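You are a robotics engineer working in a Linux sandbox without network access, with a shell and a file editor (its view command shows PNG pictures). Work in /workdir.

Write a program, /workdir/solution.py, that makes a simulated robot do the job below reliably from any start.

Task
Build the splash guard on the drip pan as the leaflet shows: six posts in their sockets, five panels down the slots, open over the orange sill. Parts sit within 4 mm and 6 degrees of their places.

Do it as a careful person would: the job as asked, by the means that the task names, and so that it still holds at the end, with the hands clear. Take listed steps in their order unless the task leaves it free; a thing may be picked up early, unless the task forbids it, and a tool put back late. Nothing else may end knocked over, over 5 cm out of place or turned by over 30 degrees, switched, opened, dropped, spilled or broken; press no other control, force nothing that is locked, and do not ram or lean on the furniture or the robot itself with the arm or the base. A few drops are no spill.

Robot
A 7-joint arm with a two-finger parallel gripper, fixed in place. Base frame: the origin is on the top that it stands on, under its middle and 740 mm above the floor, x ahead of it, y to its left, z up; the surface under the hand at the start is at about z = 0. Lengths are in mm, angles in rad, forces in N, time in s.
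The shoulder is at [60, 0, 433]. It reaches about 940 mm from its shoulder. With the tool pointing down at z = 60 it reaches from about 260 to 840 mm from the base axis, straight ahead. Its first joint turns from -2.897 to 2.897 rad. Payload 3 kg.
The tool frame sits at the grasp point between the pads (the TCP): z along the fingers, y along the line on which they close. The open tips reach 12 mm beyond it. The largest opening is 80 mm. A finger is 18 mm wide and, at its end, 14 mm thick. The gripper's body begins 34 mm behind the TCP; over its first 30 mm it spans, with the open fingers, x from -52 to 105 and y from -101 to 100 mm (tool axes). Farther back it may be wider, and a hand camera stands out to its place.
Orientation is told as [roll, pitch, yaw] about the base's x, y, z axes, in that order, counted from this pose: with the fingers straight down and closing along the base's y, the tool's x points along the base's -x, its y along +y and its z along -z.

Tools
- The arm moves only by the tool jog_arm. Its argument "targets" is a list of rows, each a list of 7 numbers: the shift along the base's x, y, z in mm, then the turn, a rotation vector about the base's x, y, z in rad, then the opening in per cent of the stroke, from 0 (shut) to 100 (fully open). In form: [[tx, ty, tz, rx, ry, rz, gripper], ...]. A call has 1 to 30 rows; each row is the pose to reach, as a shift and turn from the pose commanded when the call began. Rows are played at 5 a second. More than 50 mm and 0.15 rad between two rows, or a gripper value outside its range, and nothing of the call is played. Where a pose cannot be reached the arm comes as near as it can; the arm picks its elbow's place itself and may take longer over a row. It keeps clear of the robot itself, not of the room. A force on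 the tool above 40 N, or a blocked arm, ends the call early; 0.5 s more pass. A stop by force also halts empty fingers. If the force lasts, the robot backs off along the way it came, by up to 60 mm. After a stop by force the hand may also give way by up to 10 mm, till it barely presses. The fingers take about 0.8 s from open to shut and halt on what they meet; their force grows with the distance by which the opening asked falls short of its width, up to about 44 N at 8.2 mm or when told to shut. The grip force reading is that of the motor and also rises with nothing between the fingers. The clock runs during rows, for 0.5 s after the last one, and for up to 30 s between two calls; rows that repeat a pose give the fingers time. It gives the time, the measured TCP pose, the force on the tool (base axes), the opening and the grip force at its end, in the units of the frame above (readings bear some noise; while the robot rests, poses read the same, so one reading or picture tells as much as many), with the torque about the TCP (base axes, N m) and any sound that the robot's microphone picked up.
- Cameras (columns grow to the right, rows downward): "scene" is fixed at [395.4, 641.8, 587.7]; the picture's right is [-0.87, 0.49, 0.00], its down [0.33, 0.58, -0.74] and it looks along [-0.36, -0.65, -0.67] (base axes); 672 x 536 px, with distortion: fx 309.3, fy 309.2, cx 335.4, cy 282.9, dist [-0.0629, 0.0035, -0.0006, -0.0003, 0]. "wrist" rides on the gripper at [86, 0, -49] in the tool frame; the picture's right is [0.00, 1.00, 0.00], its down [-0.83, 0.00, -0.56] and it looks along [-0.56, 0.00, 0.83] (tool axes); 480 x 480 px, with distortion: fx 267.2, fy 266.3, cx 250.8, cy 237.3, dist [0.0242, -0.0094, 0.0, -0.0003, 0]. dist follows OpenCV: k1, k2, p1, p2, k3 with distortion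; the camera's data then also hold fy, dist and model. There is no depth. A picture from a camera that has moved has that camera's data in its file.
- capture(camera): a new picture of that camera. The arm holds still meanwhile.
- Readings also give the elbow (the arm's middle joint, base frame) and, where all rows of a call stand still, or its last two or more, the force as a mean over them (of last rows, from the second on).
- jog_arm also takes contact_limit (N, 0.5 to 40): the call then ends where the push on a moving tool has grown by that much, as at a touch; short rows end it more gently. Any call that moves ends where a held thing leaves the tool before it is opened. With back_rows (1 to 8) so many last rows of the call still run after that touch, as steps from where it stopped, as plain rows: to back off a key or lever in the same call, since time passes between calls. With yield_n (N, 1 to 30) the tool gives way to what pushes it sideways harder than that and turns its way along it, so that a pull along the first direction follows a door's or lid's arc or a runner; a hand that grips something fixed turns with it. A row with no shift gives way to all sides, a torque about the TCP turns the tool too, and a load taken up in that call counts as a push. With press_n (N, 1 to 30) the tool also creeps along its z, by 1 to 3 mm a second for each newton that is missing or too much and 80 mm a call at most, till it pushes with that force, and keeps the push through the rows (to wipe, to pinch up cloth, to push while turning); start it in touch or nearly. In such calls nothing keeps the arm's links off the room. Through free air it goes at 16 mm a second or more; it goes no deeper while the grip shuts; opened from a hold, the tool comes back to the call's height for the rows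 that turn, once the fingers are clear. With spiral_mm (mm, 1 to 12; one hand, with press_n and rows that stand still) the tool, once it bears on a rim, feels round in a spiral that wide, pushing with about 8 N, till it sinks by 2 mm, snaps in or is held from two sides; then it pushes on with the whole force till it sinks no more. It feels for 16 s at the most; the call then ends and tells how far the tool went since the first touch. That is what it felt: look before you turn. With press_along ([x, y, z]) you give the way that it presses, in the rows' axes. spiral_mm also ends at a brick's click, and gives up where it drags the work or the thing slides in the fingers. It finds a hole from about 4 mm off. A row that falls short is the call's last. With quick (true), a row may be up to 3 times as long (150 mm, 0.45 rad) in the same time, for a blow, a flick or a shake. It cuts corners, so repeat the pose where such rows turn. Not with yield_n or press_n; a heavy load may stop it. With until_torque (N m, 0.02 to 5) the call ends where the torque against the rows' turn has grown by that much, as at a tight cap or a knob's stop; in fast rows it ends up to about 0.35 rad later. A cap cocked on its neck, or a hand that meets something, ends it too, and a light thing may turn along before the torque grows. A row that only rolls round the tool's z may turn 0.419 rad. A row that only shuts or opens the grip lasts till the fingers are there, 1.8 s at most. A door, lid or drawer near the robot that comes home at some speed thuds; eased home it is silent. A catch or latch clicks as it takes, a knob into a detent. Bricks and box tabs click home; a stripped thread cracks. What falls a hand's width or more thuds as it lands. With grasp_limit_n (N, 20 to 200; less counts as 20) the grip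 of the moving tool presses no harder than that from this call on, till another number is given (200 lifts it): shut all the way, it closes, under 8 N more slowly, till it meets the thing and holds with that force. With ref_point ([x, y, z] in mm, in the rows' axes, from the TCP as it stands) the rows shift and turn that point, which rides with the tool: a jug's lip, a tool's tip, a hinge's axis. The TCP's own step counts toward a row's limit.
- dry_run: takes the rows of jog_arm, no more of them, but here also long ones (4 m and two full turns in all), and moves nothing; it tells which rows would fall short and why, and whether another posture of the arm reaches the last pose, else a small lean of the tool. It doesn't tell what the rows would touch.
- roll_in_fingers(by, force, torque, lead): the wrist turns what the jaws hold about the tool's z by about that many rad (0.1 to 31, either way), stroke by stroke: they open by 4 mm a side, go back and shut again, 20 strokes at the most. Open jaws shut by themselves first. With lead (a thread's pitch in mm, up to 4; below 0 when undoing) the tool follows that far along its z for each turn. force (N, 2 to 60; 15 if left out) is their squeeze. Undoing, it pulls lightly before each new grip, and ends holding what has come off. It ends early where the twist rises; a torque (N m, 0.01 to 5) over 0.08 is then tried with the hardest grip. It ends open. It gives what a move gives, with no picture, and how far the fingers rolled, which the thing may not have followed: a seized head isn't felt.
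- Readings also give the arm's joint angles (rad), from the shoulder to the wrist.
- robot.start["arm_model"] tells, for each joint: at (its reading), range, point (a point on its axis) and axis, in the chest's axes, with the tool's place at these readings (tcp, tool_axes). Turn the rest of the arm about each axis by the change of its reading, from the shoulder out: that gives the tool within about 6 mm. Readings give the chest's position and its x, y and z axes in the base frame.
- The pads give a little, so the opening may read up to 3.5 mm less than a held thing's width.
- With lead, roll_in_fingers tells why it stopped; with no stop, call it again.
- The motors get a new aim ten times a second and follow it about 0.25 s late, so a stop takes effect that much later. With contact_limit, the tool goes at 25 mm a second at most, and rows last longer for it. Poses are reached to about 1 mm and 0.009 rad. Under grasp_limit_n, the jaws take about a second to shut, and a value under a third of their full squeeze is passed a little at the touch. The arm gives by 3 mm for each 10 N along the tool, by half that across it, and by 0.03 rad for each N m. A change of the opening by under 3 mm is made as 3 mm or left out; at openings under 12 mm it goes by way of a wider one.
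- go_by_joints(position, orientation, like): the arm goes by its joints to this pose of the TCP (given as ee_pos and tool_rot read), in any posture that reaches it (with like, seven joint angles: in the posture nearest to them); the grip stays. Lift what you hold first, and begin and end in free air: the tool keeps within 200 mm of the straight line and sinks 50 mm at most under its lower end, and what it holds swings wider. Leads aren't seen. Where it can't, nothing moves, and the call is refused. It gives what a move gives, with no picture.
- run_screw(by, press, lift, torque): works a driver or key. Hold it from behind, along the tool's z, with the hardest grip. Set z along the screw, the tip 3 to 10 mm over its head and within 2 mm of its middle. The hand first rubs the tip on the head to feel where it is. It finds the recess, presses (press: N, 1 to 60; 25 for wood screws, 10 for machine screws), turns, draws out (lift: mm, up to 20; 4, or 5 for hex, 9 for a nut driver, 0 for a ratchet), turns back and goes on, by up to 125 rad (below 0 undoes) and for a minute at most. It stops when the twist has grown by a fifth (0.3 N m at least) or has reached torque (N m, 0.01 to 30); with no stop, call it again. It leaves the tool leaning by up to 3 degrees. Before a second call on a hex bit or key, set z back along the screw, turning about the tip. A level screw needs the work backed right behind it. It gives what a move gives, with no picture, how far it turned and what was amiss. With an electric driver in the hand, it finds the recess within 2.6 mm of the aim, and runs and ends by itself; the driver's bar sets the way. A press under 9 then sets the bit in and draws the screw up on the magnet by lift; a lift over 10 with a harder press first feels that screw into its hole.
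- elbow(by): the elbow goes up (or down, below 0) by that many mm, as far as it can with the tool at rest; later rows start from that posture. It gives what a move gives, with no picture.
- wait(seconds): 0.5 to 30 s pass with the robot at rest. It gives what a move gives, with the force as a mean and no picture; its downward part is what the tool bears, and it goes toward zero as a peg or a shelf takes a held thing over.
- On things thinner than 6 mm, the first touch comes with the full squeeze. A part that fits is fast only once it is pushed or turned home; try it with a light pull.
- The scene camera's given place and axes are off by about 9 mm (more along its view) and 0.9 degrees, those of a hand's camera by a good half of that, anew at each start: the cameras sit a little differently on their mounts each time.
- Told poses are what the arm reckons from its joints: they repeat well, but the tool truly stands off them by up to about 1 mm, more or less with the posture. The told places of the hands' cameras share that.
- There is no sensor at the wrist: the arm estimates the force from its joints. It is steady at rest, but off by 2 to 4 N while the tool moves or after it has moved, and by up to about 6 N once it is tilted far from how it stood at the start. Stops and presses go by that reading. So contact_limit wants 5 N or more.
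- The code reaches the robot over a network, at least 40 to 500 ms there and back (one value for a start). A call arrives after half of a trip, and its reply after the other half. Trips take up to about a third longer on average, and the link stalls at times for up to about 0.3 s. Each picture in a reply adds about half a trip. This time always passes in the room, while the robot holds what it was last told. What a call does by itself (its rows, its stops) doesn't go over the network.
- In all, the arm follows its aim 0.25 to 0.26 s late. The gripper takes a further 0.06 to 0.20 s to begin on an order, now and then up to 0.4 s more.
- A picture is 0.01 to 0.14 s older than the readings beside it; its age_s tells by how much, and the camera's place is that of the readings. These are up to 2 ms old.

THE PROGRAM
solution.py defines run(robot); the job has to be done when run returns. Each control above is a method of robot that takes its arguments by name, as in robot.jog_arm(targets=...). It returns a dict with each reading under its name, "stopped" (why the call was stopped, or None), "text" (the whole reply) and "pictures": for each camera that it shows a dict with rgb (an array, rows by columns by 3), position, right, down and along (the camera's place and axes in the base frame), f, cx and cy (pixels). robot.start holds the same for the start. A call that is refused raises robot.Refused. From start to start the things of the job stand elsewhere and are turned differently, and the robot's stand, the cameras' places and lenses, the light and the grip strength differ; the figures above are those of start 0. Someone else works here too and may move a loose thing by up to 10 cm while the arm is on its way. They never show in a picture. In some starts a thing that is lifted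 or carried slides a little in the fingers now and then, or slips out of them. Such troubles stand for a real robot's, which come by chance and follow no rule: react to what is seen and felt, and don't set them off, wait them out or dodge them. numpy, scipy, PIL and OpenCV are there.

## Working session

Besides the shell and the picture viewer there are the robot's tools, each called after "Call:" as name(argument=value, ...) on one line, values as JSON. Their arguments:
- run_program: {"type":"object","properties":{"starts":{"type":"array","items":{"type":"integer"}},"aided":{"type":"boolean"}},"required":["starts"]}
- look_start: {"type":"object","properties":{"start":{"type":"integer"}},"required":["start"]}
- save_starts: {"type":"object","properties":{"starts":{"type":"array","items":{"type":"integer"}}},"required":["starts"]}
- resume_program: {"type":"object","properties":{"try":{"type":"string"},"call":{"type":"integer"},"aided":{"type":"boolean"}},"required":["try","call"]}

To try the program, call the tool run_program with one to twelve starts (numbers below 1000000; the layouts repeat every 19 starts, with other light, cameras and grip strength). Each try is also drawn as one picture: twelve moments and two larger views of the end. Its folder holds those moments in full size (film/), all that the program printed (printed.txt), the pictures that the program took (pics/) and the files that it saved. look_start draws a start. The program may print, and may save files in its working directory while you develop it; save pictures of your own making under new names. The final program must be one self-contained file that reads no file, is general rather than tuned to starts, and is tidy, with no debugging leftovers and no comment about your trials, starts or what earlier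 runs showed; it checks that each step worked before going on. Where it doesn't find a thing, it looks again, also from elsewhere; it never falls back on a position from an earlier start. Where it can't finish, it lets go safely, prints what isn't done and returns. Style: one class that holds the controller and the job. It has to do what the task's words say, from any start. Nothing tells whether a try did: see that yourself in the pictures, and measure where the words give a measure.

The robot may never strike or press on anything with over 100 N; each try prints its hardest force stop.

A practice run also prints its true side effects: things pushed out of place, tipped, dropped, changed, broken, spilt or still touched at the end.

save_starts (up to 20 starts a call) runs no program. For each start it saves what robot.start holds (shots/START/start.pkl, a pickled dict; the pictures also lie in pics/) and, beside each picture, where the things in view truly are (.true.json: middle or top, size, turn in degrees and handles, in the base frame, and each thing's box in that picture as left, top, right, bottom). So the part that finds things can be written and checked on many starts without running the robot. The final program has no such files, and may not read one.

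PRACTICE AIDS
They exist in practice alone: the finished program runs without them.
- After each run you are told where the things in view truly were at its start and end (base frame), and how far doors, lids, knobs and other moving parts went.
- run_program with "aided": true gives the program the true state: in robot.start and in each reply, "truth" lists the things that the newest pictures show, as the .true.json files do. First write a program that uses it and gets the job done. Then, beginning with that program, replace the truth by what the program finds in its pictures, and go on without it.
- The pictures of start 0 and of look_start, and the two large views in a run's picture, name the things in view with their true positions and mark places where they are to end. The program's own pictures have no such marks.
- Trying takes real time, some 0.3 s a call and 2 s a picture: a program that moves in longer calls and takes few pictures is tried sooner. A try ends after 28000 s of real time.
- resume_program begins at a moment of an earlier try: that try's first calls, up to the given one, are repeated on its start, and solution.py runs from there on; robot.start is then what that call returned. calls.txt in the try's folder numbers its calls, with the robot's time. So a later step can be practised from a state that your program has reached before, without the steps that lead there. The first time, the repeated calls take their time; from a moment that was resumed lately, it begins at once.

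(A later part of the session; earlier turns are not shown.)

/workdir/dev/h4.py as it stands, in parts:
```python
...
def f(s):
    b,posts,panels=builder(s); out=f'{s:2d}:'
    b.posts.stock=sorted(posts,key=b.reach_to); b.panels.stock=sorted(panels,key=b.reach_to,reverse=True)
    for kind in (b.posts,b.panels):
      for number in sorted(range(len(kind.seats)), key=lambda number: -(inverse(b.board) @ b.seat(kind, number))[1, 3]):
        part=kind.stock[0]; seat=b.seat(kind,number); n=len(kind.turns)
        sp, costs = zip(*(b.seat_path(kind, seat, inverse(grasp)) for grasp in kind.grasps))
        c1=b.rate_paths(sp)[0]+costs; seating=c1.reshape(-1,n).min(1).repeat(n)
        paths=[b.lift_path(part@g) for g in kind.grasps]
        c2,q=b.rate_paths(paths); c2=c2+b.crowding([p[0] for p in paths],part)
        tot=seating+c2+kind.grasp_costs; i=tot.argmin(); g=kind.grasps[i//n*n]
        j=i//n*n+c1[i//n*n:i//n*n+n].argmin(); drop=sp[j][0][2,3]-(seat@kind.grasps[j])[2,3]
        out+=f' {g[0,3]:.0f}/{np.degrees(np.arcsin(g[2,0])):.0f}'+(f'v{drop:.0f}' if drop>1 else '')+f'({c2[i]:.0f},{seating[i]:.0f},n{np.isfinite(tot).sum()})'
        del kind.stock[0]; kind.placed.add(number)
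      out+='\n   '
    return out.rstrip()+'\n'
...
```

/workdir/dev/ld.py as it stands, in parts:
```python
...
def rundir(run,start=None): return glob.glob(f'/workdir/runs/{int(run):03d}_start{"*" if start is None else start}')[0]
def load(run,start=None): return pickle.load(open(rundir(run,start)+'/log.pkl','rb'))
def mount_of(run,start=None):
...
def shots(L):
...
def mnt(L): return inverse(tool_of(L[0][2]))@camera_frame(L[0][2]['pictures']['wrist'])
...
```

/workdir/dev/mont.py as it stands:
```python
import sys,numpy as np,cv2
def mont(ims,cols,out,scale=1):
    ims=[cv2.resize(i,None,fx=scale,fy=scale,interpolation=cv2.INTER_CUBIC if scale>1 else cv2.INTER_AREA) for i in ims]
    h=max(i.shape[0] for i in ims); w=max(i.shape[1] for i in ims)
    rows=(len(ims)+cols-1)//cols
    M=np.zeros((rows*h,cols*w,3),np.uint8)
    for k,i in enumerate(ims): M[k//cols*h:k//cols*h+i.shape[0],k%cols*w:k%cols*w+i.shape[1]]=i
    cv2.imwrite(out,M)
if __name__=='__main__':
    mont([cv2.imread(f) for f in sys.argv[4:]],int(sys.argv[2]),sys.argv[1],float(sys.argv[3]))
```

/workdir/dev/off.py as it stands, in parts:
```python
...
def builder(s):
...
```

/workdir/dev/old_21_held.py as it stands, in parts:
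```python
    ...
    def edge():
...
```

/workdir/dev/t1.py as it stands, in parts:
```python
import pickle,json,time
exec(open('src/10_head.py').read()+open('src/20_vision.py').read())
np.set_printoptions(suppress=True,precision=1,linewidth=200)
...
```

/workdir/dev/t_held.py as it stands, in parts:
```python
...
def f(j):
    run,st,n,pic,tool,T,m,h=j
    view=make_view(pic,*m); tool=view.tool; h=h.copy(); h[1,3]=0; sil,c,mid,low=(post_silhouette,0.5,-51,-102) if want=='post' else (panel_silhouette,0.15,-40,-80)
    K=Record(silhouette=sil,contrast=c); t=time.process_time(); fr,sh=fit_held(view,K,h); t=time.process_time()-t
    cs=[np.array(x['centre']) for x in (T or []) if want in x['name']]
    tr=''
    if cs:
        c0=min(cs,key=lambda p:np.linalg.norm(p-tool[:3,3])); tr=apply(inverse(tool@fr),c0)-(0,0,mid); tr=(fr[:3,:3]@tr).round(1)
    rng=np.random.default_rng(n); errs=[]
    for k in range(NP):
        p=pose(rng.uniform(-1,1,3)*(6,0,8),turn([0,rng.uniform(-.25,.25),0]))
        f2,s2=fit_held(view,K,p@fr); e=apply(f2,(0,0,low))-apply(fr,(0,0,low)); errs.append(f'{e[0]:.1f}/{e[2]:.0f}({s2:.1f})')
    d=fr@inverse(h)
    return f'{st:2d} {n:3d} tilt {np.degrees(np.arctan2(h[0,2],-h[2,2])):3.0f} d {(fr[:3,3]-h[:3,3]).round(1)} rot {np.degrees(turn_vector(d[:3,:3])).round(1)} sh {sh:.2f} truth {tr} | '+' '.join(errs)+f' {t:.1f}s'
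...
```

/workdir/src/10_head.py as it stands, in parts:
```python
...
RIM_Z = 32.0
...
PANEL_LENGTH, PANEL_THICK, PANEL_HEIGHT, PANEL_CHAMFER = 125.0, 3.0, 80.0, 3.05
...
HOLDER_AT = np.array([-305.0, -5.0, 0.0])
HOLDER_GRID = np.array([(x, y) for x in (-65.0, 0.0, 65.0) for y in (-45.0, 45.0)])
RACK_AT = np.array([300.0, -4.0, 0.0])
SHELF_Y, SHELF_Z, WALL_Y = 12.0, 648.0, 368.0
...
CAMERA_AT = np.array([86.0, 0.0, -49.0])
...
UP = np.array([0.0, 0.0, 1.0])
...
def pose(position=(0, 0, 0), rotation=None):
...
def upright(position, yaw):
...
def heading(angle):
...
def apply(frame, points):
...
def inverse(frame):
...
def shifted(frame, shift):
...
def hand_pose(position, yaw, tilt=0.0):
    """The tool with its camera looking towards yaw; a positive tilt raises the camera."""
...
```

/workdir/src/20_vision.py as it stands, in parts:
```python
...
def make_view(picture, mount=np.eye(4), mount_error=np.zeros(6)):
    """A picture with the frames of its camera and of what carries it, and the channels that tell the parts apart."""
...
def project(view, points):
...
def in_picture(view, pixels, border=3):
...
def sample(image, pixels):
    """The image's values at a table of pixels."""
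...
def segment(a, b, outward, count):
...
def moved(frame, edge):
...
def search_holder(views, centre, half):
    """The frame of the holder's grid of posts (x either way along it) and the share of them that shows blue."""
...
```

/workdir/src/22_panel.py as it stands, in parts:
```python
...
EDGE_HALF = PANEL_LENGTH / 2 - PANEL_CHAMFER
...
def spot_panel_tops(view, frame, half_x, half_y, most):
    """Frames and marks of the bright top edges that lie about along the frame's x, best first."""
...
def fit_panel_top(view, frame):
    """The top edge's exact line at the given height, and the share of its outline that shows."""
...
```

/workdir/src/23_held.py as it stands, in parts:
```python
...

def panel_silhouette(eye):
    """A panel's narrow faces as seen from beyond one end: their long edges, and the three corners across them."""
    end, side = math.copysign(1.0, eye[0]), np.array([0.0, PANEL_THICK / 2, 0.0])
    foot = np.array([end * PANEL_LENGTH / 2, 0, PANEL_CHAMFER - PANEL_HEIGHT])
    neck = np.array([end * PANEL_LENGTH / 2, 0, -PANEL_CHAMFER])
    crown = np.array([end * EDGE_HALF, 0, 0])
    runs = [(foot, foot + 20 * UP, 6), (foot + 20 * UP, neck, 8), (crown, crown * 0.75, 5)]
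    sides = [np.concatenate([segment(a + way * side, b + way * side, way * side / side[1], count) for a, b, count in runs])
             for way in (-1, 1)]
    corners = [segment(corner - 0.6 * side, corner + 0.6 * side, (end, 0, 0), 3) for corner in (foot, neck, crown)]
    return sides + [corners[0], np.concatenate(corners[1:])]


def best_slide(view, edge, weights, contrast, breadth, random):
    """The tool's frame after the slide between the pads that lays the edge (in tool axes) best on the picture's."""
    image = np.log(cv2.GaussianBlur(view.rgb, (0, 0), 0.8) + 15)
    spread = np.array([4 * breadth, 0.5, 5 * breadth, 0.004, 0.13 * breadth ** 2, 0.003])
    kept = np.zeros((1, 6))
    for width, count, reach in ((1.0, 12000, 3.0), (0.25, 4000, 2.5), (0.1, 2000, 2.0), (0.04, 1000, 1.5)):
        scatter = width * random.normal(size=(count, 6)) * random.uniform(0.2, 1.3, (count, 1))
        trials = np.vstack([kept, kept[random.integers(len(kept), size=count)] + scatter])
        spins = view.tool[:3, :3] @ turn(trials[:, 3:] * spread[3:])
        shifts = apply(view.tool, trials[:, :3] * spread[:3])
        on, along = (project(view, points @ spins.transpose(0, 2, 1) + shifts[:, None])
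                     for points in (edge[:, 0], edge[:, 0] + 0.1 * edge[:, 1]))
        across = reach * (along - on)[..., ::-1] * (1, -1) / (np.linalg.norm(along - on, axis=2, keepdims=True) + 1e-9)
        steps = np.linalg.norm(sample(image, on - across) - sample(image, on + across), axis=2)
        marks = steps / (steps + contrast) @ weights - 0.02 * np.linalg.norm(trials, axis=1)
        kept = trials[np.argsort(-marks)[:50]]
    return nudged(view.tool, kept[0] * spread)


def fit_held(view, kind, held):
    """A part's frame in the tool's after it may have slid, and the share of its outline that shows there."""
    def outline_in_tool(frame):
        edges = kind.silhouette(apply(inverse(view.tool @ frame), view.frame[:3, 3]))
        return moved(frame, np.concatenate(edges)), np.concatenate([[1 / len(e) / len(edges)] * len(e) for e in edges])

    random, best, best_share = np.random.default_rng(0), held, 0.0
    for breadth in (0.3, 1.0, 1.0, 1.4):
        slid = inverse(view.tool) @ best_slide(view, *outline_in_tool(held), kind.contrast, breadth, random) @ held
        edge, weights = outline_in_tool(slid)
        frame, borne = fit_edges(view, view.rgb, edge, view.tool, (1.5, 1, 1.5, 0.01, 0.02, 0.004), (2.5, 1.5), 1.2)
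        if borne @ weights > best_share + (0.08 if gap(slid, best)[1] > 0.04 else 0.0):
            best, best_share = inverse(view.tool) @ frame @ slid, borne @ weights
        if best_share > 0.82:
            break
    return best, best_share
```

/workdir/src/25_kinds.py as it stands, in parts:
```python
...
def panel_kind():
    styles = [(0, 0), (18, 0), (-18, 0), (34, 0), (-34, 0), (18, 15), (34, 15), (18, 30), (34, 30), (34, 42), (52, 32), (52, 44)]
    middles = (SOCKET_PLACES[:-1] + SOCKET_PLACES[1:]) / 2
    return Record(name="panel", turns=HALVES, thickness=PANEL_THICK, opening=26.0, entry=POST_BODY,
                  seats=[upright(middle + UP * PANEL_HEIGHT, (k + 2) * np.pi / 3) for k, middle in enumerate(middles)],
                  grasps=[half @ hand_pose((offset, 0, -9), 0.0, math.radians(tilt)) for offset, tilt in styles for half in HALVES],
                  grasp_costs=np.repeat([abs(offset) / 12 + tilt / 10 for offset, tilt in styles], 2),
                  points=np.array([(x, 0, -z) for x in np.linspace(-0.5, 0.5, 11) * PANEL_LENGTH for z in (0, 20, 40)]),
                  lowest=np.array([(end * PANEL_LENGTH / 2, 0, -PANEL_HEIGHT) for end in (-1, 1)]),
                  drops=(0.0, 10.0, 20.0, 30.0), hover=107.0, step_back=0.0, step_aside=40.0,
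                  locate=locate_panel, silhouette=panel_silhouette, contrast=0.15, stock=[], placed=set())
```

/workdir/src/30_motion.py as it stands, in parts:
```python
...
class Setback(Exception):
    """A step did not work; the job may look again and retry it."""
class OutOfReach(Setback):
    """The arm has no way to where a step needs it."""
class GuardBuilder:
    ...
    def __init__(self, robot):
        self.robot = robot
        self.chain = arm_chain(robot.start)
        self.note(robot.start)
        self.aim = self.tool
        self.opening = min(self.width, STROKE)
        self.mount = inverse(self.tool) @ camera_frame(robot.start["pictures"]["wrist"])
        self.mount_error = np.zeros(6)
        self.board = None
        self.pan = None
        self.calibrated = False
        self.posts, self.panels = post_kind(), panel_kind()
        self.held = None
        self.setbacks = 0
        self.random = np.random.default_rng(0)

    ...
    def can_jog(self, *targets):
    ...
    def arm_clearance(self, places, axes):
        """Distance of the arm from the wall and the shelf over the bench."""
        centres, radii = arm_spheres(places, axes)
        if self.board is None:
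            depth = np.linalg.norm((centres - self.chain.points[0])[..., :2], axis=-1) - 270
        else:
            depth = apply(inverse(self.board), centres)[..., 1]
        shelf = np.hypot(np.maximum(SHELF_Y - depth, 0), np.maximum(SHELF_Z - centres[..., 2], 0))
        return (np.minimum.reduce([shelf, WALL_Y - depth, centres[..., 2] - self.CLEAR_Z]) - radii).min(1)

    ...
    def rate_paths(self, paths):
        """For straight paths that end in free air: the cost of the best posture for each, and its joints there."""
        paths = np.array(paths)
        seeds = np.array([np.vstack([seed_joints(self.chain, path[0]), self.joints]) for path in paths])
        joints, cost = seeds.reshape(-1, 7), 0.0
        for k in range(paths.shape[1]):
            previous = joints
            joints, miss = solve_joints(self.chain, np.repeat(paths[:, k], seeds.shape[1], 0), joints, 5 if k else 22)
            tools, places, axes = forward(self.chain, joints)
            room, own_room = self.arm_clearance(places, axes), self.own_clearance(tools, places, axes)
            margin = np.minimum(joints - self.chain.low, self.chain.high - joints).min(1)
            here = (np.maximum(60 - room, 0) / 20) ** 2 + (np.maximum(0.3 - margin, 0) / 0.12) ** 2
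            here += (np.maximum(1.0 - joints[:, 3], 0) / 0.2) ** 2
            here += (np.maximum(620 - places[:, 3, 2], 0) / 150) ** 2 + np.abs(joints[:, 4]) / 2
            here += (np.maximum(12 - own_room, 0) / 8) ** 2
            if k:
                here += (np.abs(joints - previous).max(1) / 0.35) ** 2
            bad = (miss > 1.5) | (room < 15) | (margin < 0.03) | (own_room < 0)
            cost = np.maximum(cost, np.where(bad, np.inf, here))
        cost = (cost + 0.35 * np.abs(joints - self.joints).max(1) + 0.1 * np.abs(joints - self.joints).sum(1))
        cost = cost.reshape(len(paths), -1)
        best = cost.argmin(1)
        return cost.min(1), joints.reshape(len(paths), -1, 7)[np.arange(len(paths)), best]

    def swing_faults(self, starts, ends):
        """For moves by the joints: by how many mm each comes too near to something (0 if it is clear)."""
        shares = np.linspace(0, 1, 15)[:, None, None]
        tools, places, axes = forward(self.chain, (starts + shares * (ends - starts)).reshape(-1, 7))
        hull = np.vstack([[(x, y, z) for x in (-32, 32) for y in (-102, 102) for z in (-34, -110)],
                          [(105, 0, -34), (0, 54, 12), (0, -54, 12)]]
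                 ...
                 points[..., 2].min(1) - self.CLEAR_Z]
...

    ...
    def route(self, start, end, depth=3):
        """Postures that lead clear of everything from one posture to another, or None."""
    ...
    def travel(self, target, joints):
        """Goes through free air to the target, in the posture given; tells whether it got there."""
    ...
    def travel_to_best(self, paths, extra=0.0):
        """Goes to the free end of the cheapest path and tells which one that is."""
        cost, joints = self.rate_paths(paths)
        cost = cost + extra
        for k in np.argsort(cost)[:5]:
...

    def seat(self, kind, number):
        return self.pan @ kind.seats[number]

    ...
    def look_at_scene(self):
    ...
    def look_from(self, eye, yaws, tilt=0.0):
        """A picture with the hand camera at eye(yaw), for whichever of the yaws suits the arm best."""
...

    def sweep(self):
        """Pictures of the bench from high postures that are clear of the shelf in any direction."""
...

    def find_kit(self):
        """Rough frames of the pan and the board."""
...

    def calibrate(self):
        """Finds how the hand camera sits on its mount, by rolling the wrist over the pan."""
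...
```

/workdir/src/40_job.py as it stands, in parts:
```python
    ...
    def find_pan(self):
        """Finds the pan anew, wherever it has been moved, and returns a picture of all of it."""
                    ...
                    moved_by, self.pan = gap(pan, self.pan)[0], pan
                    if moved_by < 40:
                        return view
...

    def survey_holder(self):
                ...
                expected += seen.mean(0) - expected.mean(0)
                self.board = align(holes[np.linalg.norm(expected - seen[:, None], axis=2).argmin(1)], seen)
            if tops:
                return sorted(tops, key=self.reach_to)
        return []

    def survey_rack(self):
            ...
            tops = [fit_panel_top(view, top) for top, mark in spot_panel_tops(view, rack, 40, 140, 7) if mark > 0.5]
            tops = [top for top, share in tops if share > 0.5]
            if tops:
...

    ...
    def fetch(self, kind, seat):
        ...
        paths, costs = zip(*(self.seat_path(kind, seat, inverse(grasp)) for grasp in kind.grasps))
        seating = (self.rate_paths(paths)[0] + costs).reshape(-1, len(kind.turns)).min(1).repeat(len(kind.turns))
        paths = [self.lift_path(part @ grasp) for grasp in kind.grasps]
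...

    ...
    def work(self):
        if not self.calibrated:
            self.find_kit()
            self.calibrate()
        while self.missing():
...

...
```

```bash
cd /workdir && sed -n '/#8[3-9] /p' runs/012_start6/printed.txt | cut -c1-130; python3 - <<'E'
p='src/23_held.py'; s=open(p).read()
a=s.index("def panel_silhouette"); b=s.index("def best_slide")
s=s[:a]+'''def panel_silhouette(eye):
    """The narrow faces that a panel turns to an eye in its plane: their long edges, and the corners across them."""
    end, side = math.copysign(1.0, eye[0]), np.array([0.0, PANEL_THICK / 2, 0.0])
    foot = np.array([end * PANEL_LENGTH / 2, 0, PANEL_CHAMFER - PANEL_HEIGHT])
    neck = np.array([end * PANEL_LENGTH / 2, 0, -PANEL_CHAMFER])
    crown = np.array([end * EDGE_HALF, 0, 0])
    if abs(eye[0]) > PANEL_LENGTH / 2 + 12:
        runs, corners = [(foot, foot + 20 * UP, 6), (foot + 20 * UP, neck, 8), (crown, crown * 0.75, 5)], [[foot], [neck, crown]]
    else:
        runs, corners = [(crown, -crown, 26)], [[crown], [-crown]]
    sides = [np.concatenate([segment(a + way * side, b + way * side, way * side / side[1], count) for a, b, count in runs])
             for way in (-1, 1)]
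    return sides + [np.concatenate([segment(corner - 0.6 * side, corner + 0.6 * side, (1, 0, 0), 3) for corner in group])
                    for group in corners]


'''+s[b:]
s=s.replace('''        edges = kind.silhouette(apply(inverse(view.tool @ frame), view.frame[:3, 3]))
        return moved(frame, np.concatenate(edges)), np.concatenate([[1 / len(e) / len(edges)] * len(e) for e in edges])
''','''        edges = [moved(frame, edge) for edge in kind.silhouette(apply(inverse(view.tool @ held), view.frame[:3, 3]))]
        edges = [edge for edge in edges if in_picture(view, project(view, apply(view.tool, edge[:, 0])), 10).any()] or edges
        return np.concatenate(edges), np.concatenate([[1 / len(edge) / len(edges)] * len(edge) for edge in edges])
''')
s=s.replace("(0.3, 1.0, 1.0, 1.4)","(0.3, 0.7, 1.0, 1.0)")
open(p,'w').write(s)
E
sed -i 's/(6,0,8),turn(\[0,rng.uniform(-.25,.25),0\])/(4,0,5),turn([0,rng.uniform(-.12,.12),0])/' dev/t_held.py; python3 dev/t_held.py panel 3 13:24 13:20 13:19 | cut -c1-170
cat > /tmp/a.py <<'E'
exec(open('/workdir/dev/off.py').read()); exec(open('/workdir/dev/ld.py').read())
import re
for st in (33,24,20,19):
    L=load(13,st); S=shots(L); b,_,_=builder(st%19)
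    for l in open(rundir(13,st)+'/printed.txt'):
        if l.startswith('survey_rack'):
            n=int(l.split()[0].split('@')[1]); v=make_view(S[n][0],mnt(L),mount_of(13,st)); out=[]
            for top,mark in spot_panel_tops(v,b.board@pose(RACK_AT+UP*88),40,140,7):
                top,sh=fit_panel_top(v,top); c=np.median(sample(v.rgb,project(v,apply(top,np.linspace((-50,0,0),(50,0,0),15))[None]))[0],0)
                out.append(f'{(inverse(b.board)@top)[1,3]:.0f}:{mark:.2f}/{sh:.2f}/{c[2]/c[0]:.2f}')
            print(st,n,' '.join(out))
E
python3 /tmp/a.py
```

```text
  #83 capture {'camera': 'wrist'}
  #84 jog t=123.0 p=[737.1, 234.7, 129.0] F=[-0.6, 1.6, -0.3] w=44.0 q=[0.49, 0.94, -0.2, 1.44, 0.23, 0.78, -0.22] 
  #85 jog t=125.4 p=[737.3, 234.9, 98.8] F=[-1.0, -0.3, -0.9] w=44.0 q=[0.48, 1.01, -0.19, 1.41, 0.23, 0.74, -0.22] 
  #86 jog t=126.9 p=[737.3, 234.8, 98.6] F=[-1.0, -0.3, -0.8] w=24.1 q=[0.48, 1.01, -0.19, 1.41, 0.23, 0.74, -0.22] 
  #87 jog t=128.9 p=[736.9, 235.2, 227.0] F=[-2.4, 1.8, -3.1] w=24.1 q=[0.52, 0.77, -0.24, 1.49, 0.21, 0.91, -0.22] 
  #88 capture {'camera': 'wrist'}
  #89 go_ t=132.3 p=[553.9, 160.9, 224.4] F=[-3.3, 1.7, -0.3] w=0.0 q=[0.31, 0.26, 0.0, 2.33, -0.02, 0.55, 0.53] dq=0.05 the held 
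24 [-2.84 -0.54 -8.88] [-4.15 -0.28  4.42] [-2.84 -0.54 -8.88] [-4.2 -0.3  4.5]
20 [ 7.61  6.14 10.58] [-9.67 -5.84 -2.13] [ 7.61  6.15 10.58] [-9.7 -5.9 -2.1]
19 [-2.49  2.75 -2.  ] [-0.15 -0.85 -3.59] [-2.49  2.75 -2.  ] [-0.1 -0.9 -3.6]
24 149 tilt  -0 d [-0.8  0.3  0.9] rot [0.1 0.1 0. ] sh 0.91 truth [-0.6 -0.6 -0.9] | 0.1/-0(0.9) -0.1/0(0.9) -0.9/0(0.9) 0.3s
24 153 tilt  -0 d [ 0.2 -0.  -0.5] rot [-0.1 -0.1 -0. ] sh 0.88 truth [-0.6  0.7  0.2] | 1.0/-5(0.9) 0.1/-1(0.9) -1.2/2(0.8) 0.2s
24 168 tilt  -0 d [-0.4  0.3 -0.2] rot [-0.4 -0.2 -0.1] sh 1.00 truth [-1.  -0.6  0.3] | 0.6/3(1.0) 0.3/-2(1.0) 0.5/3(1.0) 0.2s
24 173 tilt   0 d [ 0.2  0.2 -0.1] rot [0.1 0.  0.2] sh 0.97 truth [-0.4 -0.4  0.1] | 0.0/-0(1.0) -1.3/2(0.8) -0.3/2(1.0) 0.2s
24 189 tilt  -0 d [-0.5 -0.3 -0.5] rot [-0.5 -0.2  0. ] sh 0.96 truth [-0.4 -0.8  0.3] | 1.3/-2(0.9) 0.1/-0(1.0) -0.3/2(0.9) 0.3s
24 198 tilt   0 d [-0.2  0.1  0.2] rot [ 0.4 -0.  -0.1] sh 0.84 truth [ 0.  -0.   0.6] | 4.1/-4(0.7) -0.7/-1(0.9) -1.4/3(0.8) 0.2s
24 214 tilt  42 d [ 1.9 -0.   0.7] rot [-0.3  0.5  0.1] sh 0.99 truth [-0.3  0.2  0.8] | 3.6/-3(1.0) -2.2/1(1.0) -1.3/-2(1.0) 0.2s
20 140 tilt  -0 d [-0.9  0.6  1.6] rot [-0.9  1.5  0.3] sh 0.89 truth [-1.1 -1.  -2. ] | 0.0/0(0.9) -0.4/-1(0.9) 0.0/0(0.9) 0.2s
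20 145 tilt  -2 d [-0.2  0.4 -1. ] rot [ 0.7 -1.5  0.1] sh 0.97 truth [ 0.4 -1.2 -0.9] | 1.5/0(0.9) 0.1/-1(1.0) 0.1/-1(1.0) 0.2s
20 161 tilt  -0 d [-0.4  0.7 -0.5] rot [ 0.  -0.2  0.1] sh 0.90 truth [-0.6 -0.6  0.1] | 0.1/-0(0.9) -0.9/1(0.9) -0.1/0(0.9) 0.2s
20 165 tilt  -0 d [-0.4  0.5 -0.1] rot [ 0.1 -0.2  0.1] sh 0.96 truth [ 0.5 -0.9  0.4] | 0.3/-0(0.9) 1.7/-0(0.9) 1.2/-0(1.0) 0.2s
20 180 tilt   0 d [0.1 0.4 0.4] rot [-0.   0.1  0.1] sh 0.99 truth [-0.  -0.7 -1.1] | -2.3/-1(0.8) 0.0/-0(1.0) 8.7/-1(0.8) 0.2s
20 185 tilt   0 d [-0.3  0.1  0.9] rot [-0.1  0.2  0.2] sh 0.95 truth [ 0.1 -0.1 -0.8] | 0.0/0(0.9) -1.6/-1(0.8) 1.1/-2(0.9) 0.2s
20 201 tilt  -0 d [-0.5  0.3  0.5] rot [-0.2  0.1  0.2] sh 1.00 truth [ 0.2 -0.6 -1.3] | -0.4/-1(0.9) 0.0/-0(1.0) -0.5/-1(0.9) 0.2s
20 208 tilt  -0 d [ 0.3  0.4 -0.9] rot [ 0.3 -0.2  0.1] sh 0.99 truth [ 0.7 -0.8  0.1] | 4.8/-0(0.9) -0.0/-0(1.0) -0.0/0(1.0) 0.2s
20 225 tilt  -0 d [-1.2  0.4 -0.1] rot [0.1 0.1 0.2] sh 0.92 truth [ 0.7 -0.5 -0.6] | -0.8/-0(0.9) -0.0/0(0.9) -4.4/-2(0.8) 0.2s
20 230 tilt  -0 d [ 0.   0.3 -0.1] rot [ 0.  -0.1  0. ] sh 0.93 truth [ 0.5  0.3 -0. ] | 0.0/-0(0.9) -0.0/0(0.9) -0.2/-1(0.9) 0.2s
19 144 tilt  -0 d [-1.6 -0.4  0.9] rot [-0.1  0.1  0. ] sh 0.87 truth [-0.   1.  -1.6] | -0.0/0(0.9) -0.5/3(1.0) 0.1/-1(0.9) 0.2s
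19 148 tilt  -0 d [-0.1 -0.4  0.1] rot [ 0. -0.  0.] sh 1.00 truth [-0.   0.4 -1.1] | -0.2/1(1.0) -1.1/3(0.8) -0.1/1(1.0) 0.2s
19 163 tilt  -0 d [-1.2 -0.3  0.7] rot [-0.2  0.   0.1] sh 0.97 truth [-0.8  0.5 -0.6] | -0.1/1(1.0) -3.9/-2(0.8) -0.2/1(1.0) 0.2s
19 167 tilt  -0 d [ 0.  -0.2 -0.1] rot [-0.  -0.1 -0.1] sh 0.91 truth [ 0.6  0.4 -0.6] | 0.0/-0(0.9) 0.1/-1(0.9) 0.0/-0(0.9) 0.2s
19 182 tilt  -0 d [ 0.8 -0.1  0.3] rot [-0.4  0.1  0. ] sh 1.00 truth [ 0.4 -0.8 -0.2] | 0.0/-0(1.0) -0.5/-1(0.8) 0.2/-2(1.0) 0.2s
19 187 tilt  -0 d [-0.4 -0.1  0.9] rot [0.  0.2 0. ] sh 0.90 truth [ 0.8  0.1 -1.1] | -3.6/-0(0.9) -3.3/-2(0.9) -0.1/1(0.9) 0.2s
19 202 tilt  -0 d [ 1.  -0.3  0.2] rot [-0.1 -0.  -0.1] sh 1.00 truth [ 0.1 -0.4 -0.5] | 1.5/2(1.0) 2.3/2(0.9) 2.4/1(0.9) 0.2s
19 206 tilt  -1 d [-0.3 -0.1 -0.6] rot [-0.1 -1.  -0.1] sh 0.97 truth [ 0.5 -1.  -0.4] | -1.2/4(0.9) -0.0/0(1.0) -0.0/0(1.0) 0.2s
19 221 tilt   0 d [ 1.2 -0.2 -0.1] rot [-0.2 -0.  -0. ] sh 1.00 truth [ 0.4 -0.4  0.5] | -0.1/1(1.0) -4.8/-3(0.8) 0.0/-0(1.0) 0.2s
19 226 tilt   0 d [-0.3 -0.2  0.7] rot [-0.1  0.1  0.1] sh 0.99 truth [ 0.2  0.5 -0.3] | -0.0/1(1.0) -0.4/-2(0.8) 0.0/-0(1.0) 0.2s
33 149 -4:0.89/1.00/0.93 44:0.86/1.00/0.85 -100:0.83/1.00/0.89 -52:0.82/1.00/0.91 92:0.62/1.00/0.83 109:0.43/0.42/0.47 131:0.38/0.29/0.47
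33 244 -100:0.78/1.00/0.89 130:0.59/0.27/0.47 46:0.50/0.56/0.52 109:0.46/0.40/0.48 75:0.39/0.44/0.49 -48:0.38/0.60/0.49 12:0.37/0.38/0.47
33 258 -100:0.81/1.00/0.85 130:0.55/0.38/0.46 45:0.48/0.52/0.52 109:0.44/0.40/0.48 75:0.40/0.38/0.49 11:0.40/0.33/0.49
33 273 -101:0.76/1.00/0.88 130:0.58/0.27/0.47 45:0.49/0.52/0.51 109:0.44/0.35/0.47 11:0.40/0.31/0.48 75:0.39/0.33/0.50 -49:0.36/0.58/0.51
33 286 -100:0.78/1.00/0.89 130:0.60/0.40/0.47 46:0.52/0.54/0.51 110:0.42/0.40/0.47 12:0.40/0.31/0.48 -48:0.38/0.58/0.48 75:0.37/0.38/0.50
24 139 -5:0.83/1.00/0.90 43:0.80/1.00/0.90 -52:0.78/1.00/0.90 -101:0.74/1.00/0.91 91:0.65/1.00/0.90 109:0.40/0.44/0.52 132:0.37/0.29/0.51
20 130 92:0.82/1.00/0.81 44:0.79/1.00/0.82 -4:0.79/1.00/0.85 -52:0.74/1.00/0.85 -100:0.71/1.00/0.84
19 133 -4:0.87/1.00/0.90 44:0.85/1.00/0.88 -100:0.85/1.00/0.87 -52:0.80/1.00/0.88 92:0.70/1.00/0.86 130:0.41/0.29/0.48 108:0.39/0.33/0.50
```

```bash
cd /workdir && python3 - <<'E'
def edit(p,*pairs):
    s=open(p).read()
    for a,b in pairs:
        if isinstance(a,tuple):
            i=s.index(a[0]); j=s.index(a[1],i) if a[1] else len(s); s=s[:i]+b+s[j:]
        else:
            assert a in s,(p,a); s=s.replace(a,b)
    open(p,'w').write(s)
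open('dev/ed.py','w').write('''def edit(p,*pairs):
    s=open(p).read()
    for a,b in pairs:
        if isinstance(a,tuple):
            i=s.index(a[0]); j=s.index(a[1],i) if a[1] else len(s); s=s[:i]+b+s[j:]
        else:
            assert a in s,(p,a); s=s.replace(a,b)
    open(p,'w').write(s)
''')
edit('src/23_held.py',("best_share > 0.82","best_share > 0.92"))
edit('src/10_head.py',("RACK_AT =","PAN_AT = np.array([0.0, -70.0, RIM_Z])\nRACK_AT ="))
edit('src/25_kinds.py',("(52, 32), (52, 44)]","(52, 32), (52, 44), (54, 55)]"))
edit('src/30_motion.py',
("        self.board = None\n","        self.board = None\n        self.board_doubt = 30.0\n"),
("        self.setbacks = 0\n",""),
("depth = apply(inverse(self.board), centres)[..., 1]\n","depth = apply(inverse(self.board), centres)[..., 1] + self.board_doubt\n"),
("the cost of the best posture for each, and its joints there","the costs of a spread of postures for each, and their joints there"),
("(np.maximum(12 - own_room, 0) / 8) ** 2","(np.maximum(22 - own_room, 0) / 10) ** 2"),
(("        cost = (cost + 0.35","    def swing_faults"),'''        cost = cost + 0.35 * np.abs(joints - self.joints).max(1) + 0.1 * np.abs(joints - self.joints).sum(1)
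        return cost.reshape(seeds.shape[:2]), joints.reshape(seeds.shape)

'''),
(("        cost, joints = self.rate_paths(paths)\n        cost = cost + extra","    def seat(self"),'''        costs, joints = self.rate_paths(paths)
        costs = costs + np.reshape(extra, (-1, 1))
        for _ in range(8):
            k, seed = np.unravel_index(costs.argmin(), costs.shape)
            if not np.isfinite(costs[k, seed]):
                break
            if self.travel(paths[k][-1], joints[k, seed]) and (len(paths[k]) == 1 or self.can_jog(*paths[k][-2::-1])):
                return k
            costs[k] += np.where(np.abs(joints[k] - joints[k, seed]).max(1) < 0.6, np.inf, 2.0)
        raise OutOfReach("no posture of the arm gets there")

'''),
(("    def sweep(self)","    def calibrate"),'''    def find_board(self):
        """The board's rough frame from the posts in its holder, and where to expect the pan on it."""
        views = [make_view(self.robot.start["pictures"][camera]) for camera in ("scene", "wrist")]
        bearings = [-1.1, 0.4, -0.4]
        while True:
            holder, share = search_holder(views, (450, -50), 550)
            if share > 0.55:
                break
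            if not bearings:
                raise Setback("the kit is not to be seen")
            views = [self.look_from(lambda yaw: self.chain.points[0] * (1, 1, 0) + 230 * heading(yaw) + 320 * UP,
                                    [bearings.pop()]), self.look_at_scene()]
        if holder[:3, 3] @ holder[:3, 1] < 0:
            holder = holder @ upright((0, 0, 0), np.pi)
        self.board = holder @ pose(-HOLDER_AT)
        self.pan = self.board @ pose(PAN_AT)

'''))
edit('src/40_job.py',
("seating = (self.rate_paths(paths)[0] + costs)","seating = (self.rate_paths(paths)[0].min(1) + costs)"),
("axis=2).argmin(1)], seen)\n","axis=2).argmin(1)], seen)\n                self.board_doubt = 0.0\n"),
("tops = [top for top, share in tops if share > 0.5]","tops = [top for top, share in tops if share > 0.8]"),
("            self.find_kit()\n","            self.find_board()\n            self.find_pan()\n"),
("                    if moved_by < 40:","                    if moved_by < 80:"))
edit('dev/h4.py',("b.rate_paths(sp)[0]+","b.rate_paths(sp)[0].min(1)+"),("c2=c2+b.crowding","c2=c2.min(1)+b.crowding"))
edit('dev/off.py',("    p,yp=","    b.board_doubt=0.\n    p,yp="))
E
cat > /tmp/a.py <<'E'
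exec(open('/workdir/dev/off.py').read())
for s in (0,6,14,9):
    b,_,_=builder(s); board=b.board; b.board=None
    for yaw in (-1.1,.4,-.4):
        T=hand_pose((0,0,0),yaw); T=shifted(T,b.chain.points[0]*(1,1,0)+230*heading(yaw)+320*UP-T[:3,:3]@CAMERA_AT)
        c,q=b.rate_paths([[T]]); k=c[0].argmin(); print(s,yaw,c[0,k].round(1),q[0,k],b.route(b.joints,q[0,k]) is not None)
E
python3 /tmp/a.py; python3 dev/h4.py | sed -n '3,6p;11,14p;29,30p'; sh dev/build.sh
```

```text
0 -1.1 6.3 [-1.1  -0.41  0.    2.98  0.    0.57  0.  ] True
0 0.4 6.5 [ 0.4  -0.41  0.    2.98  0.    0.57  0.  ] True
0 -0.4 6.3 [-0.4  -0.41  0.    2.98  0.    0.57  0.  ] True
6 -1.1 6.7 [-1.1  -0.41  0.    2.98 -0.    0.57  0.  ] True
6 0.4 6.2 [ 0.4  -0.41  0.    2.98  0.    0.57  0.  ] True
6 -0.4 6.4 [-0.4  -0.41  0.    2.98 -0.    0.57  0.  ] True
14 -1.1 6.2 [-1.1  -0.41  0.    2.98  0.    0.57  0.  ] True
14 0.4 6.3 [ 0.4  -0.41  0.    2.98  0.    0.57 -0.  ] True
14 -0.4 6.1 [-0.4  -0.41  0.    2.98  0.    0.57 -0.  ] True
9 -1.1 7.0 [-1.1  -0.41  0.    2.98  0.    0.57  0.  ] True
9 0.4 6.5 [ 0.4  -0.41  0.    2.98  0.    0.57  0.  ] True
9 -0.4 6.7 [-0.4  -0.41  0.    2.98  0.    0.57  0.  ] True
 1: 0/0(1,1,n32) 0/0(1,2,n31) 0/0(1,1,n28) 0/32(2,3,n21) 0/0(1,1,n34) 0/12(2,4,n35)
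    0/0(3,2,n18) 18/0(3,6,n21) 0/0(4,1,n22) 18/0(5,12,n21) 0/0(7,4,n22)
 2: 0/0(1,2,n32) 0/0(1,2,n31) 0/22(1,2,n28) 0/0(1,1,n33) 0/42(2,6,n8) 0/32(2,1,n36)
    0/0(4,3,n16) 34/15(8,4,n7) 34/15(6,4,n8) 34/15(5,3,n10) 34/42v30(1,9,n5)
 5: 0/0(1,1,n32) 0/12(1,2,n31) 0/0(1,1,n28) 0/32(2,4,n10) 0/0(1,1,n34) 0/12(2,4,n35)
    0/0(3,2,n19) 0/0(3,1,n22) 0/0(4,10,n23) 34/42v30(3,7,n21) 0/0(7,4,n22)
 6: 0/0(0,2,n32) 0/0(1,1,n31) 0/22(1,2,n28) 0/0(1,0,n32) 0/22(2,2,n31) 0/0(2,1,n28)
    0/0(3,3,n18) 0/0(3,1,n19) 0/0(5,10,n19) 0/0(6,1,n19) 34/15(10,3,n3)
14: 0/0(1,2,n32) 0/0(1,1,n31) 0/12(1,4,n22) 0/0(1,1,n33) 0/42(2,2,n12) 0/22(2,1,n36)
    0/0(3,2,n18) 0/0(4,4,n21) 0/0(5,1,n20) 0/0(7,2,n20) 52/44v30(5,9,n4)
```

Call:
run_program(starts=[52,21,24,25,22,23,26,27], aided=true)

```text
start 52: the program ran to its end; ended at 569 s after 397 calls; force stops 0; side effects: none; picture: runs/019_start52/film.png
truly, at the start (base frame, mm): hexagonal drip pan middle [384.0, 73.0, 27.0], turned -54.0 degrees; slotted corner post middle [685.0, 310.0, 60.0], turned -135.0 degrees; slotted corner post middle [639.0, 264.0, 60.0], turned -110.0 degrees; slotted corner post middle [593.0, 218.0, 60.0], turned -85.0 degrees; slotted corner post middle [748.0, 246.0, 60.0], turned -60.0 degrees; slotted corner post middle [702.0, 200.0, 60.0], turned -35.0 degrees; slotted corner post middle [656.0, 154.0, 60.0], turned -10.0 degrees; guard panel middle [175.0, -129.0, 48.0], turned -135.0 degrees; guard panel middle [209.0, -163.0, 48.0], turned -135.0 degrees; guard panel middle [243.0, -197.0, 48.0], turned -135.0 degrees; guard panel middle [277.0, -231.0, 48.0], turned -135.0 degrees; guard panel middle [311.0, -265.0, 48.0], turned -135.0 degrees; splash guard kit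 board middle [458.0, 13.0, 14.0], turned -135.0 degrees
truly, at the end (base frame, mm): hexagonal drip pan middle [385.0, 73.0, 27.0], turned -54.0 degrees; slotted corner post middle [251.0, 60.0, 66.0], turned 66.0 degrees; slotted corner post middle [329.0, -50.0, 66.0], turned 126.0 degrees; slotted corner post middle [463.0, -37.0, 66.0], turned -175.0 degrees; slotted corner post middle [307.0, 183.0, 66.0], turned -114.0 degrees; slotted corner post middle [441.0, 196.0, 66.0], turned -54.0 degrees; slotted corner post middle [520.0, 86.0, 66.0], turned 6.0 degrees; guard panel middle [175.0, -129.0, 48.0], turned -135.0 degrees; guard panel middle [375.0, 190.0, 72.0], turned 6.0 degrees; guard panel middle [481.0, 141.0, 72.0], turned -54.0 degrees; guard panel middle [396.0, -43.0, 72.0], turned -175.0 degrees; guard panel middle [492.0, 25.0, 72.0], turned -115.0 degrees; splash guard kit board middle [458.0, 13.0, 14.0], turned -135.0 degrees; splash guard leaflet middle [647.0, -177.0, 133.0], turned -135.0 degrees

start 21: the program ran to its end; ended at 505 s after 274 calls; force stops 0; side effects: none; picture: runs/019_start21/film.png
truly, at the start (base frame, mm): hexagonal drip pan middle [361.0, -56.0, 27.0], turned -59.0 degrees; slotted corner post middle [614.0, 239.0, 60.0], turned -135.0 degrees; slotted corner post middle [568.0, 193.0, 60.0], turned -110.0 degrees; slotted corner post middle [522.0, 147.0, 60.0], turned -85.0 degrees; slotted corner post middle [677.0, 175.0, 60.0], turned -60.0 degrees; slotted corner post middle [631.0, 129.0, 60.0], turned -35.0 degrees; slotted corner post middle [585.0, 83.0, 60.0], turned -10.0 degrees; guard panel middle [105.0, -199.0, 48.0], turned -135.0 degrees; guard panel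 middle [139.0, -233.0, 48.0], turned -135.0 degrees; guard panel middle [173.0, -267.0, 48.0], turned -135.0 degrees; guard panel middle [206.0, -301.0, 48.0], turned -135.0 degrees; guard panel middle [240.0, -335.0, 48.0], turned -135.0 degrees; splash guard leaflet middle [577.0, -247.0, 133.0], turned -135.0 degrees; splash guard kit board middle [387.0, -58.0, 14.0], turned -135.0 degrees
truly, at the end (base frame, mm): hexagonal drip pan middle [362.0, -56.0, 27.0], turned -59.0 degrees; slotted corner post middle [227.0, -58.0, 66.0], turned -179.0 degrees; slotted corner post middle [297.0, -174.0, 66.0], turned -119.0 degrees; slotted corner post middle [432.0, -172.0, 66.0], turned -179.0 degrees; slotted corner post middle [294.0, 60.0, 66.0], turned -119.0 degrees; slotted corner post middle [428.0, 62.0, 66.0], turned -59.0 degrees; slotted corner post middle [498.0, -54.0, 66.0], turned 1.0 degrees; guard panel middle [129.0, -269.0, 28.0], turned -115.0 degrees; guard panel middle [362.0, 61.0, 72.0], turned -179.0 degrees; guard panel middle [464.0, 3.0, 72.0], turned -60.0 degrees; guard panel middle [366.0, -173.0, 72.0], turned -179.0 degrees; guard panel middle [464.0, -114.0, 72.0], turned -119.0 degrees; splash guard kit board middle [388.0, -58.0, 14.0], turned -135.0 degrees; splash guard leaflet middle [577.0, -247.0, 133.0], turned -135.0 degrees

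start 24: the program ran to its end; ended at 381 s after 257 calls; force stops 0; side effects: none; picture: runs/019_start24/film.png
truly, at the start (base frame, mm): hexagonal drip pan middle [335.0, -185.0, 27.0], turned 97.0 degrees; slotted corner post middle [703.0, -265.0, 60.0], turned 180.0 degrees; slotted corner post middle [638.0, -265.0, 60.0], turned -155.0 degrees; slotted corner post middle [573.0, -265.0, 60.0], turned -130.0 degrees; slotted corner post middle [703.0, -355.0, 60.0], turned -105.0 degrees; slotted corner post middle [638.0, -355.0, 60.0], turned -80.0 degrees; slotted corner post middle [573.0, -355.0, 60.0], turned -55.0 degrees; guard panel middle [33.0, -215.0, 48.0], turned 180.0 degrees; guard panel middle [33.0, -263.0, 48.0], turned 180.0 degrees; guard panel middle [33.0, -311.0, 48.0], turned 180.0 degrees; guard panel middle [33.0, -359.0, 48.0], turned 180.0 degrees; guard panel middle [33.0, -407.0, 48.0], turned 180.0 degrees; splash guard kit board middle [333.0, -315.0, 14.0], turned 180.0 degrees
truly, at the end (base frame, mm): hexagonal drip pan middle [335.0, -185.0, 27.0], turned 97.0 degrees; slotted corner post middle [443.0, -103.0, 66.0], turned 156.0 degrees; slotted corner post middle [460.0, -237.0, 66.0], turned -143.0 degrees; slotted corner post middle [352.0, -319.0, 66.0], turned -83.0 degrees; slotted corner post middle [319.0, -51.0, 66.0], turned -23.0 degrees; slotted corner post middle [211.0, -132.0, 66.0], turned 157.0 degrees; slotted corner post middle [227.0, -266.0, 66.0], turned -143.0 degrees; guard panel middle [381.0, -77.0, 72.0], turned -23.0 degrees; guard panel middle [265.0, -92.0, 72.0], turned 37.0 degrees; guard panel middle [219.0, -199.0, 72.0], turned 97.0 degrees; guard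 panel middle [406.0, -278.0, 72.0], turned -143.0 degrees; guard panel middle [289.0, -293.0, 72.0], turned 157.0 degrees; splash guard kit board middle [333.0, -315.0, 14.0], turned -180.0 degrees

start 25: the program ran to its end; ended at 353 s after 249 calls; force stops 0; side effects: none; picture: runs/019_start25/film.png
truly, at the start (base frame, mm): hexagonal drip pan middle [444.0, 59.0, 27.0], turned 46.0 degrees; slotted corner post middle [720.0, 345.0, 60.0], turned -135.0 degrees; slotted corner post middle [674.0, 299.0, 60.0], turned -110.0 degrees; slotted corner post middle [628.0, 253.0, 60.0], turned -85.0 degrees; slotted corner post middle [783.0, 281.0, 60.0], turned -60.0 degrees; slotted corner post middle [738.0, 235.0, 60.0], turned -35.0 degrees; slotted corner post middle [692.0, 189.0, 60.0], turned -10.0 degrees; guard panel middle [211.0, -93.0, 48.0], turned -135.0 degrees; guard panel middle [245.0, -127.0, 48.0], turned -135.0 degrees; guard panel middle [279.0, -161.0, 48.0], turned -135.0 degrees; guard panel middle [312.0, -195.0, 48.0], turned -135.0 degrees; guard panel middle [346.0, -229.0, 48.0], turned -135.0 degrees; splash guard kit board middle [494.0, 48.0, 14.0], turned -135.0 degrees
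truly, at the end (base frame, mm): hexagonal drip pan middle [446.0, 58.0, 27.0], turned 45.0 degrees; slotted corner post middle [315.0, 93.0, 66.0], turned -75.0 degrees; slotted corner post middle [351.0, -37.0, 66.0], turned 105.0 degrees; slotted corner post middle [482.0, -72.0, 66.0], turned 165.0 degrees; slotted corner post middle [411.0, 189.0, 66.0], turned -15.0 degrees; slotted corner post middle [542.0, 154.0, 66.0], turned -75.0 degrees; slotted corner post middle [577.0, 23.0, 66.0], turned -15.0 degrees; guard panel middle [362.0, 140.0, 72.0], turned -135.0 degrees; guard panel middle [477.0, 171.0, 72.0], turned -15.0 degrees; guard panel middle [333.0, 28.0, 72.0], turned 105.0 degrees; guard panel middle [560.0, 88.0, 72.0], turned -75.0 degrees; guard panel middle [417.0, -55.0, 72.0], turned 165.0 degrees; splash guard kit board middle [494.0, 48.0, 14.0], turned -135.0 degrees; splash guard leaflet middle [683.0, -141.0, 133.0], turned -135.0 degrees

start 22: the program ran to its end; ended at 370 s after 245 calls; force stops 0; side effects: none; picture: runs/019_start22/film.png
truly, at the start (base frame, mm): hexagonal drip pan middle [450.0, -283.0, 27.0], turned -111.0 degrees; slotted corner post middle [803.0, -265.0, 60.0], turned 180.0 degrees; slotted corner post middle [738.0, -265.0, 60.0], turned -155.0 degrees; slotted corner post middle [673.0, -265.0, 60.0], turned -130.0 degrees; slotted corner post middle [803.0, -355.0, 60.0], turned -105.0 degrees; slotted corner post middle [738.0, -355.0, 60.0], turned -80.0 degrees; slotted corner post middle [673.0, -355.0, 60.0], turned -55.0 degrees; guard panel middle [133.0, -215.0, 48.0], turned 180.0 degrees; guard panel middle [133.0, -263.0, 48.0], turned 180.0 degrees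; guard panel middle [133.0, -311.0, 48.0], turned 180.0 degrees; guard panel middle [133.0, -359.0, 48.0], turned 180.0 degrees; guard panel middle [133.0, -407.0, 48.0], turned 180.0 degrees; splash guard kit board middle [433.0, -315.0, 14.0], turned 180.0 degrees
truly, at the end (base frame, mm): hexagonal drip pan middle [450.0, -283.0, 27.0], turned -111.0 degrees; slotted corner post middle [364.0, -178.0, 66.0], turned 10.0 degrees; slotted corner post middle [316.0, -304.0, 66.0], turned -171.0 degrees; slotted corner post middle [402.0, -409.0, 66.0], turned 129.0 degrees; slotted corner post middle [498.0, -156.0, 66.0], turned -171.0 degrees; slotted corner post middle [583.0, -261.0, 66.0], turned -111.0 degrees; slotted corner post middle [535.0, -387.0, 66.0], turned -51.0 degrees; guard panel middle [431.0, -167.0, 72.0], turned -171.0 degrees; guard panel middle [541.0, -208.0, 72.0], turned -51.0 degrees; guard panel middle [559.0, -324.0, 72.0], turned -111.0 degrees; guard panel middle [359.0, -356.0, 72.0], turned -51.0 degrees; guard panel middle [469.0, -398.0, 72.0], turned -171.0 degrees; splash guard kit board middle [433.0, -315.0, 14.0], turned 180.0 degrees; splash guard leaflet middle [433.0, -583.0, 133.0], turned 180.0 degrees

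start 23: the program ran to its end; ended at 458 s after 245 calls; force stops 0; side effects: none; picture: runs/019_start23/film.png
truly, at the start (base frame, mm): hexagonal drip pan middle [405.0, -215.0, 27.0], turned -7.0 degrees; slotted corner post middle [803.0, -265.0, 60.0], turned 180.0 degrees; slotted corner post middle [738.0, -265.0, 60.0], turned -155.0 degrees; slotted corner post middle [673.0, -265.0, 60.0], turned -130.0 degrees; slotted corner post middle [803.0, -355.0, 60.0], turned -105.0 degrees; slotted corner post middle [738.0, -355.0, 60.0], turned -80.0 degrees; slotted corner post middle [673.0, -355.0, 60.0], turned -55.0 degrees; guard panel middle [133.0, -215.0, 48.0], turned 180.0 degrees; guard panel middle [133.0, -263.0, 48.0], turned 180.0 degrees; guard panel middle [133.0, -311.0, 48.0], turned 180.0 degrees; guard panel middle [133.0, -359.0, 48.0], turned 180.0 degrees; guard panel middle [133.0, -407.0, 48.0], turned 180.0 degrees; splash guard kit board middle [433.0, -315.0, 14.0], turned 180.0 degrees; splash guard leaflet middle [433.0, -583.0, 133.0], turned 180.0 degrees
truly, at the end (base frame, mm): hexagonal drip pan middle [405.0, -215.0, 27.0], turned -7.0 degrees; slotted corner post middle [486.0, -108.0, 66.0], turned 53.0 degrees; slotted corner post middle [538.0, -232.0, 66.0], turned -127.0 degrees; slotted corner post middle [457.0, -340.0, 66.0], turned 173.0 degrees; slotted corner post middle [352.0, -91.0, 66.0], turned 112.0 degrees; slotted corner post middle [271.0, -198.0, 66.0], turned 173.0 degrees; slotted corner post middle [323.0, -323.0, 66.0], turned -127.0 degrees; guard panel middle [418.0, -100.0, 72.0], turned 173.0 degrees; guard panel middle [311.0, -145.0, 72.0], turned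 -127.0 degrees; guard panel middle [513.0, -171.0, 72.0], turned -67.0 degrees; guard panel middle [297.0, -260.0, 72.0], turned 113.0 degrees; guard panel middle [497.0, -287.0, 72.0], turned -127.0 degrees; splash guard kit board middle [433.0, -315.0, 14.0], turned 180.0 degrees; splash guard leaflet middle [433.0, -583.0, 133.0], turned 180.0 degrees

start 26: the program ran to its end; ended at 376 s after 256 calls; force stops 0; side effects: none; picture: runs/019_start26/film.png
truly, at the start (base frame, mm): hexagonal drip pan middle [401.0, -185.0, 27.0], turned -2.0 degrees; slotted corner post middle [803.0, -265.0, 60.0], turned 180.0 degrees; slotted corner post middle [738.0, -265.0, 60.0], turned -155.0 degrees; slotted corner post middle [673.0, -265.0, 60.0], turned -130.0 degrees; slotted corner post middle [803.0, -355.0, 60.0], turned -105.0 degrees; slotted corner post middle [738.0, -355.0, 60.0], turned -80.0 degrees; slotted corner post middle [673.0, -355.0, 60.0], turned -55.0 degrees; guard panel middle [133.0, -215.0, 48.0], turned 180.0 degrees; guard panel middle [133.0, -263.0, 48.0], turned 180.0 degrees; guard panel middle [133.0, -311.0, 48.0], turned 180.0 degrees; guard panel middle [133.0, -359.0, 48.0], turned 180.0 degrees; guard panel middle [133.0, -407.0, 48.0], turned 180.0 degrees
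truly, at the end (base frame, mm): hexagonal drip pan middle [402.0, -185.0, 27.0], turned -2.0 degrees; slotted corner post middle [473.0, -71.0, 66.0], turned 58.0 degrees; slotted corner post middle [537.0, -190.0, 66.0], turned -122.0 degrees; slotted corner post middle [465.0, -304.0, 66.0], turned 178.0 degrees; slotted corner post middle [338.0, -66.0, 66.0], turned 118.0 degrees; slotted corner post middle [267.0, -180.0, 66.0], turned -62.0 degrees; slotted corner post middle [330.0, -300.0, 66.0], turned -122.0 degrees; guard panel middle [302.0, -124.0, 72.0], turned -122.0 degrees; guard panel middle [505.0, -131.0, 72.0], turned -62.0 degrees; guard panel middle [298.0, -240.0, 72.0], turned 118.0 degrees; guard panel middle [501.0, -248.0, 72.0], turned -122.0 degrees; guard panel middle [406.0, -68.0, 72.0], turned 178.0 degrees; splash guard kit board middle [433.0, -315.0, 14.0], turned 180.0 degrees; splash guard leaflet middle [433.0, -583.0, 133.0], turned 180.0 degrees

start 27: the program ran to its end; ended at 239 s after 173 calls; force stops 0; side effects: guard post3 is still touched; picture: runs/019_start27/film.png
truly, at the start (base frame, mm): hexagonal drip pan middle [476.0, 152.0, 27.0], turned -64.0 degrees; slotted corner post middle [755.0, 380.0, 60.0], turned -135.0 degrees; slotted corner post middle [709.0, 334.0, 60.0], turned -110.0 degrees; slotted corner post middle [663.0, 288.0, 60.0], turned -85.0 degrees; slotted corner post middle [819.0, 317.0, 60.0], turned -60.0 degrees; slotted corner post middle [773.0, 271.0, 60.0], turned -35.0 degrees; slotted corner post middle [727.0, 225.0, 60.0], turned -10.0 degrees; guard panel middle [246.0, -58.0, 48.0], turned -135.0 degrees; guard panel middle [280.0, -92.0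, 48.0], turned -135.0 degrees; guard panel middle [314.0, -126.0, 48.0], turned -135.0 degrees; guard panel middle [348.0, -160.0, 48.0], turned -135.0 degrees; guard panel middle [382.0, -194.0, 48.0], turned -135.0 degrees; splash guard kit board middle [529.0, 83.0, 14.0], turned -135.0 degrees; splash guard leaflet middle [718.0, -106.0, 133.0], turned -135.0 degrees
truly, at the end (base frame, mm): hexagonal drip pan middle [477.0, 152.0, 27.0], turned -64.0 degrees; slotted corner post middle [342.0, 161.0, 66.0], turned 56.0 degrees; slotted corner post middle [536.0, 31.0, 66.0], turned 176.0 degrees; slotted corner post middle [415.0, 280.0, 128.0], turned -124.0 degrees; slotted corner post middle [552.0, 265.0, 66.0], turned -64.0 degrees; slotted corner post middle [611.0, 143.0, 66.0], turned -4.0 degrees; splash guard kit board middle [529.0, 83.0, 14.0], turned -135.0 degrees
```

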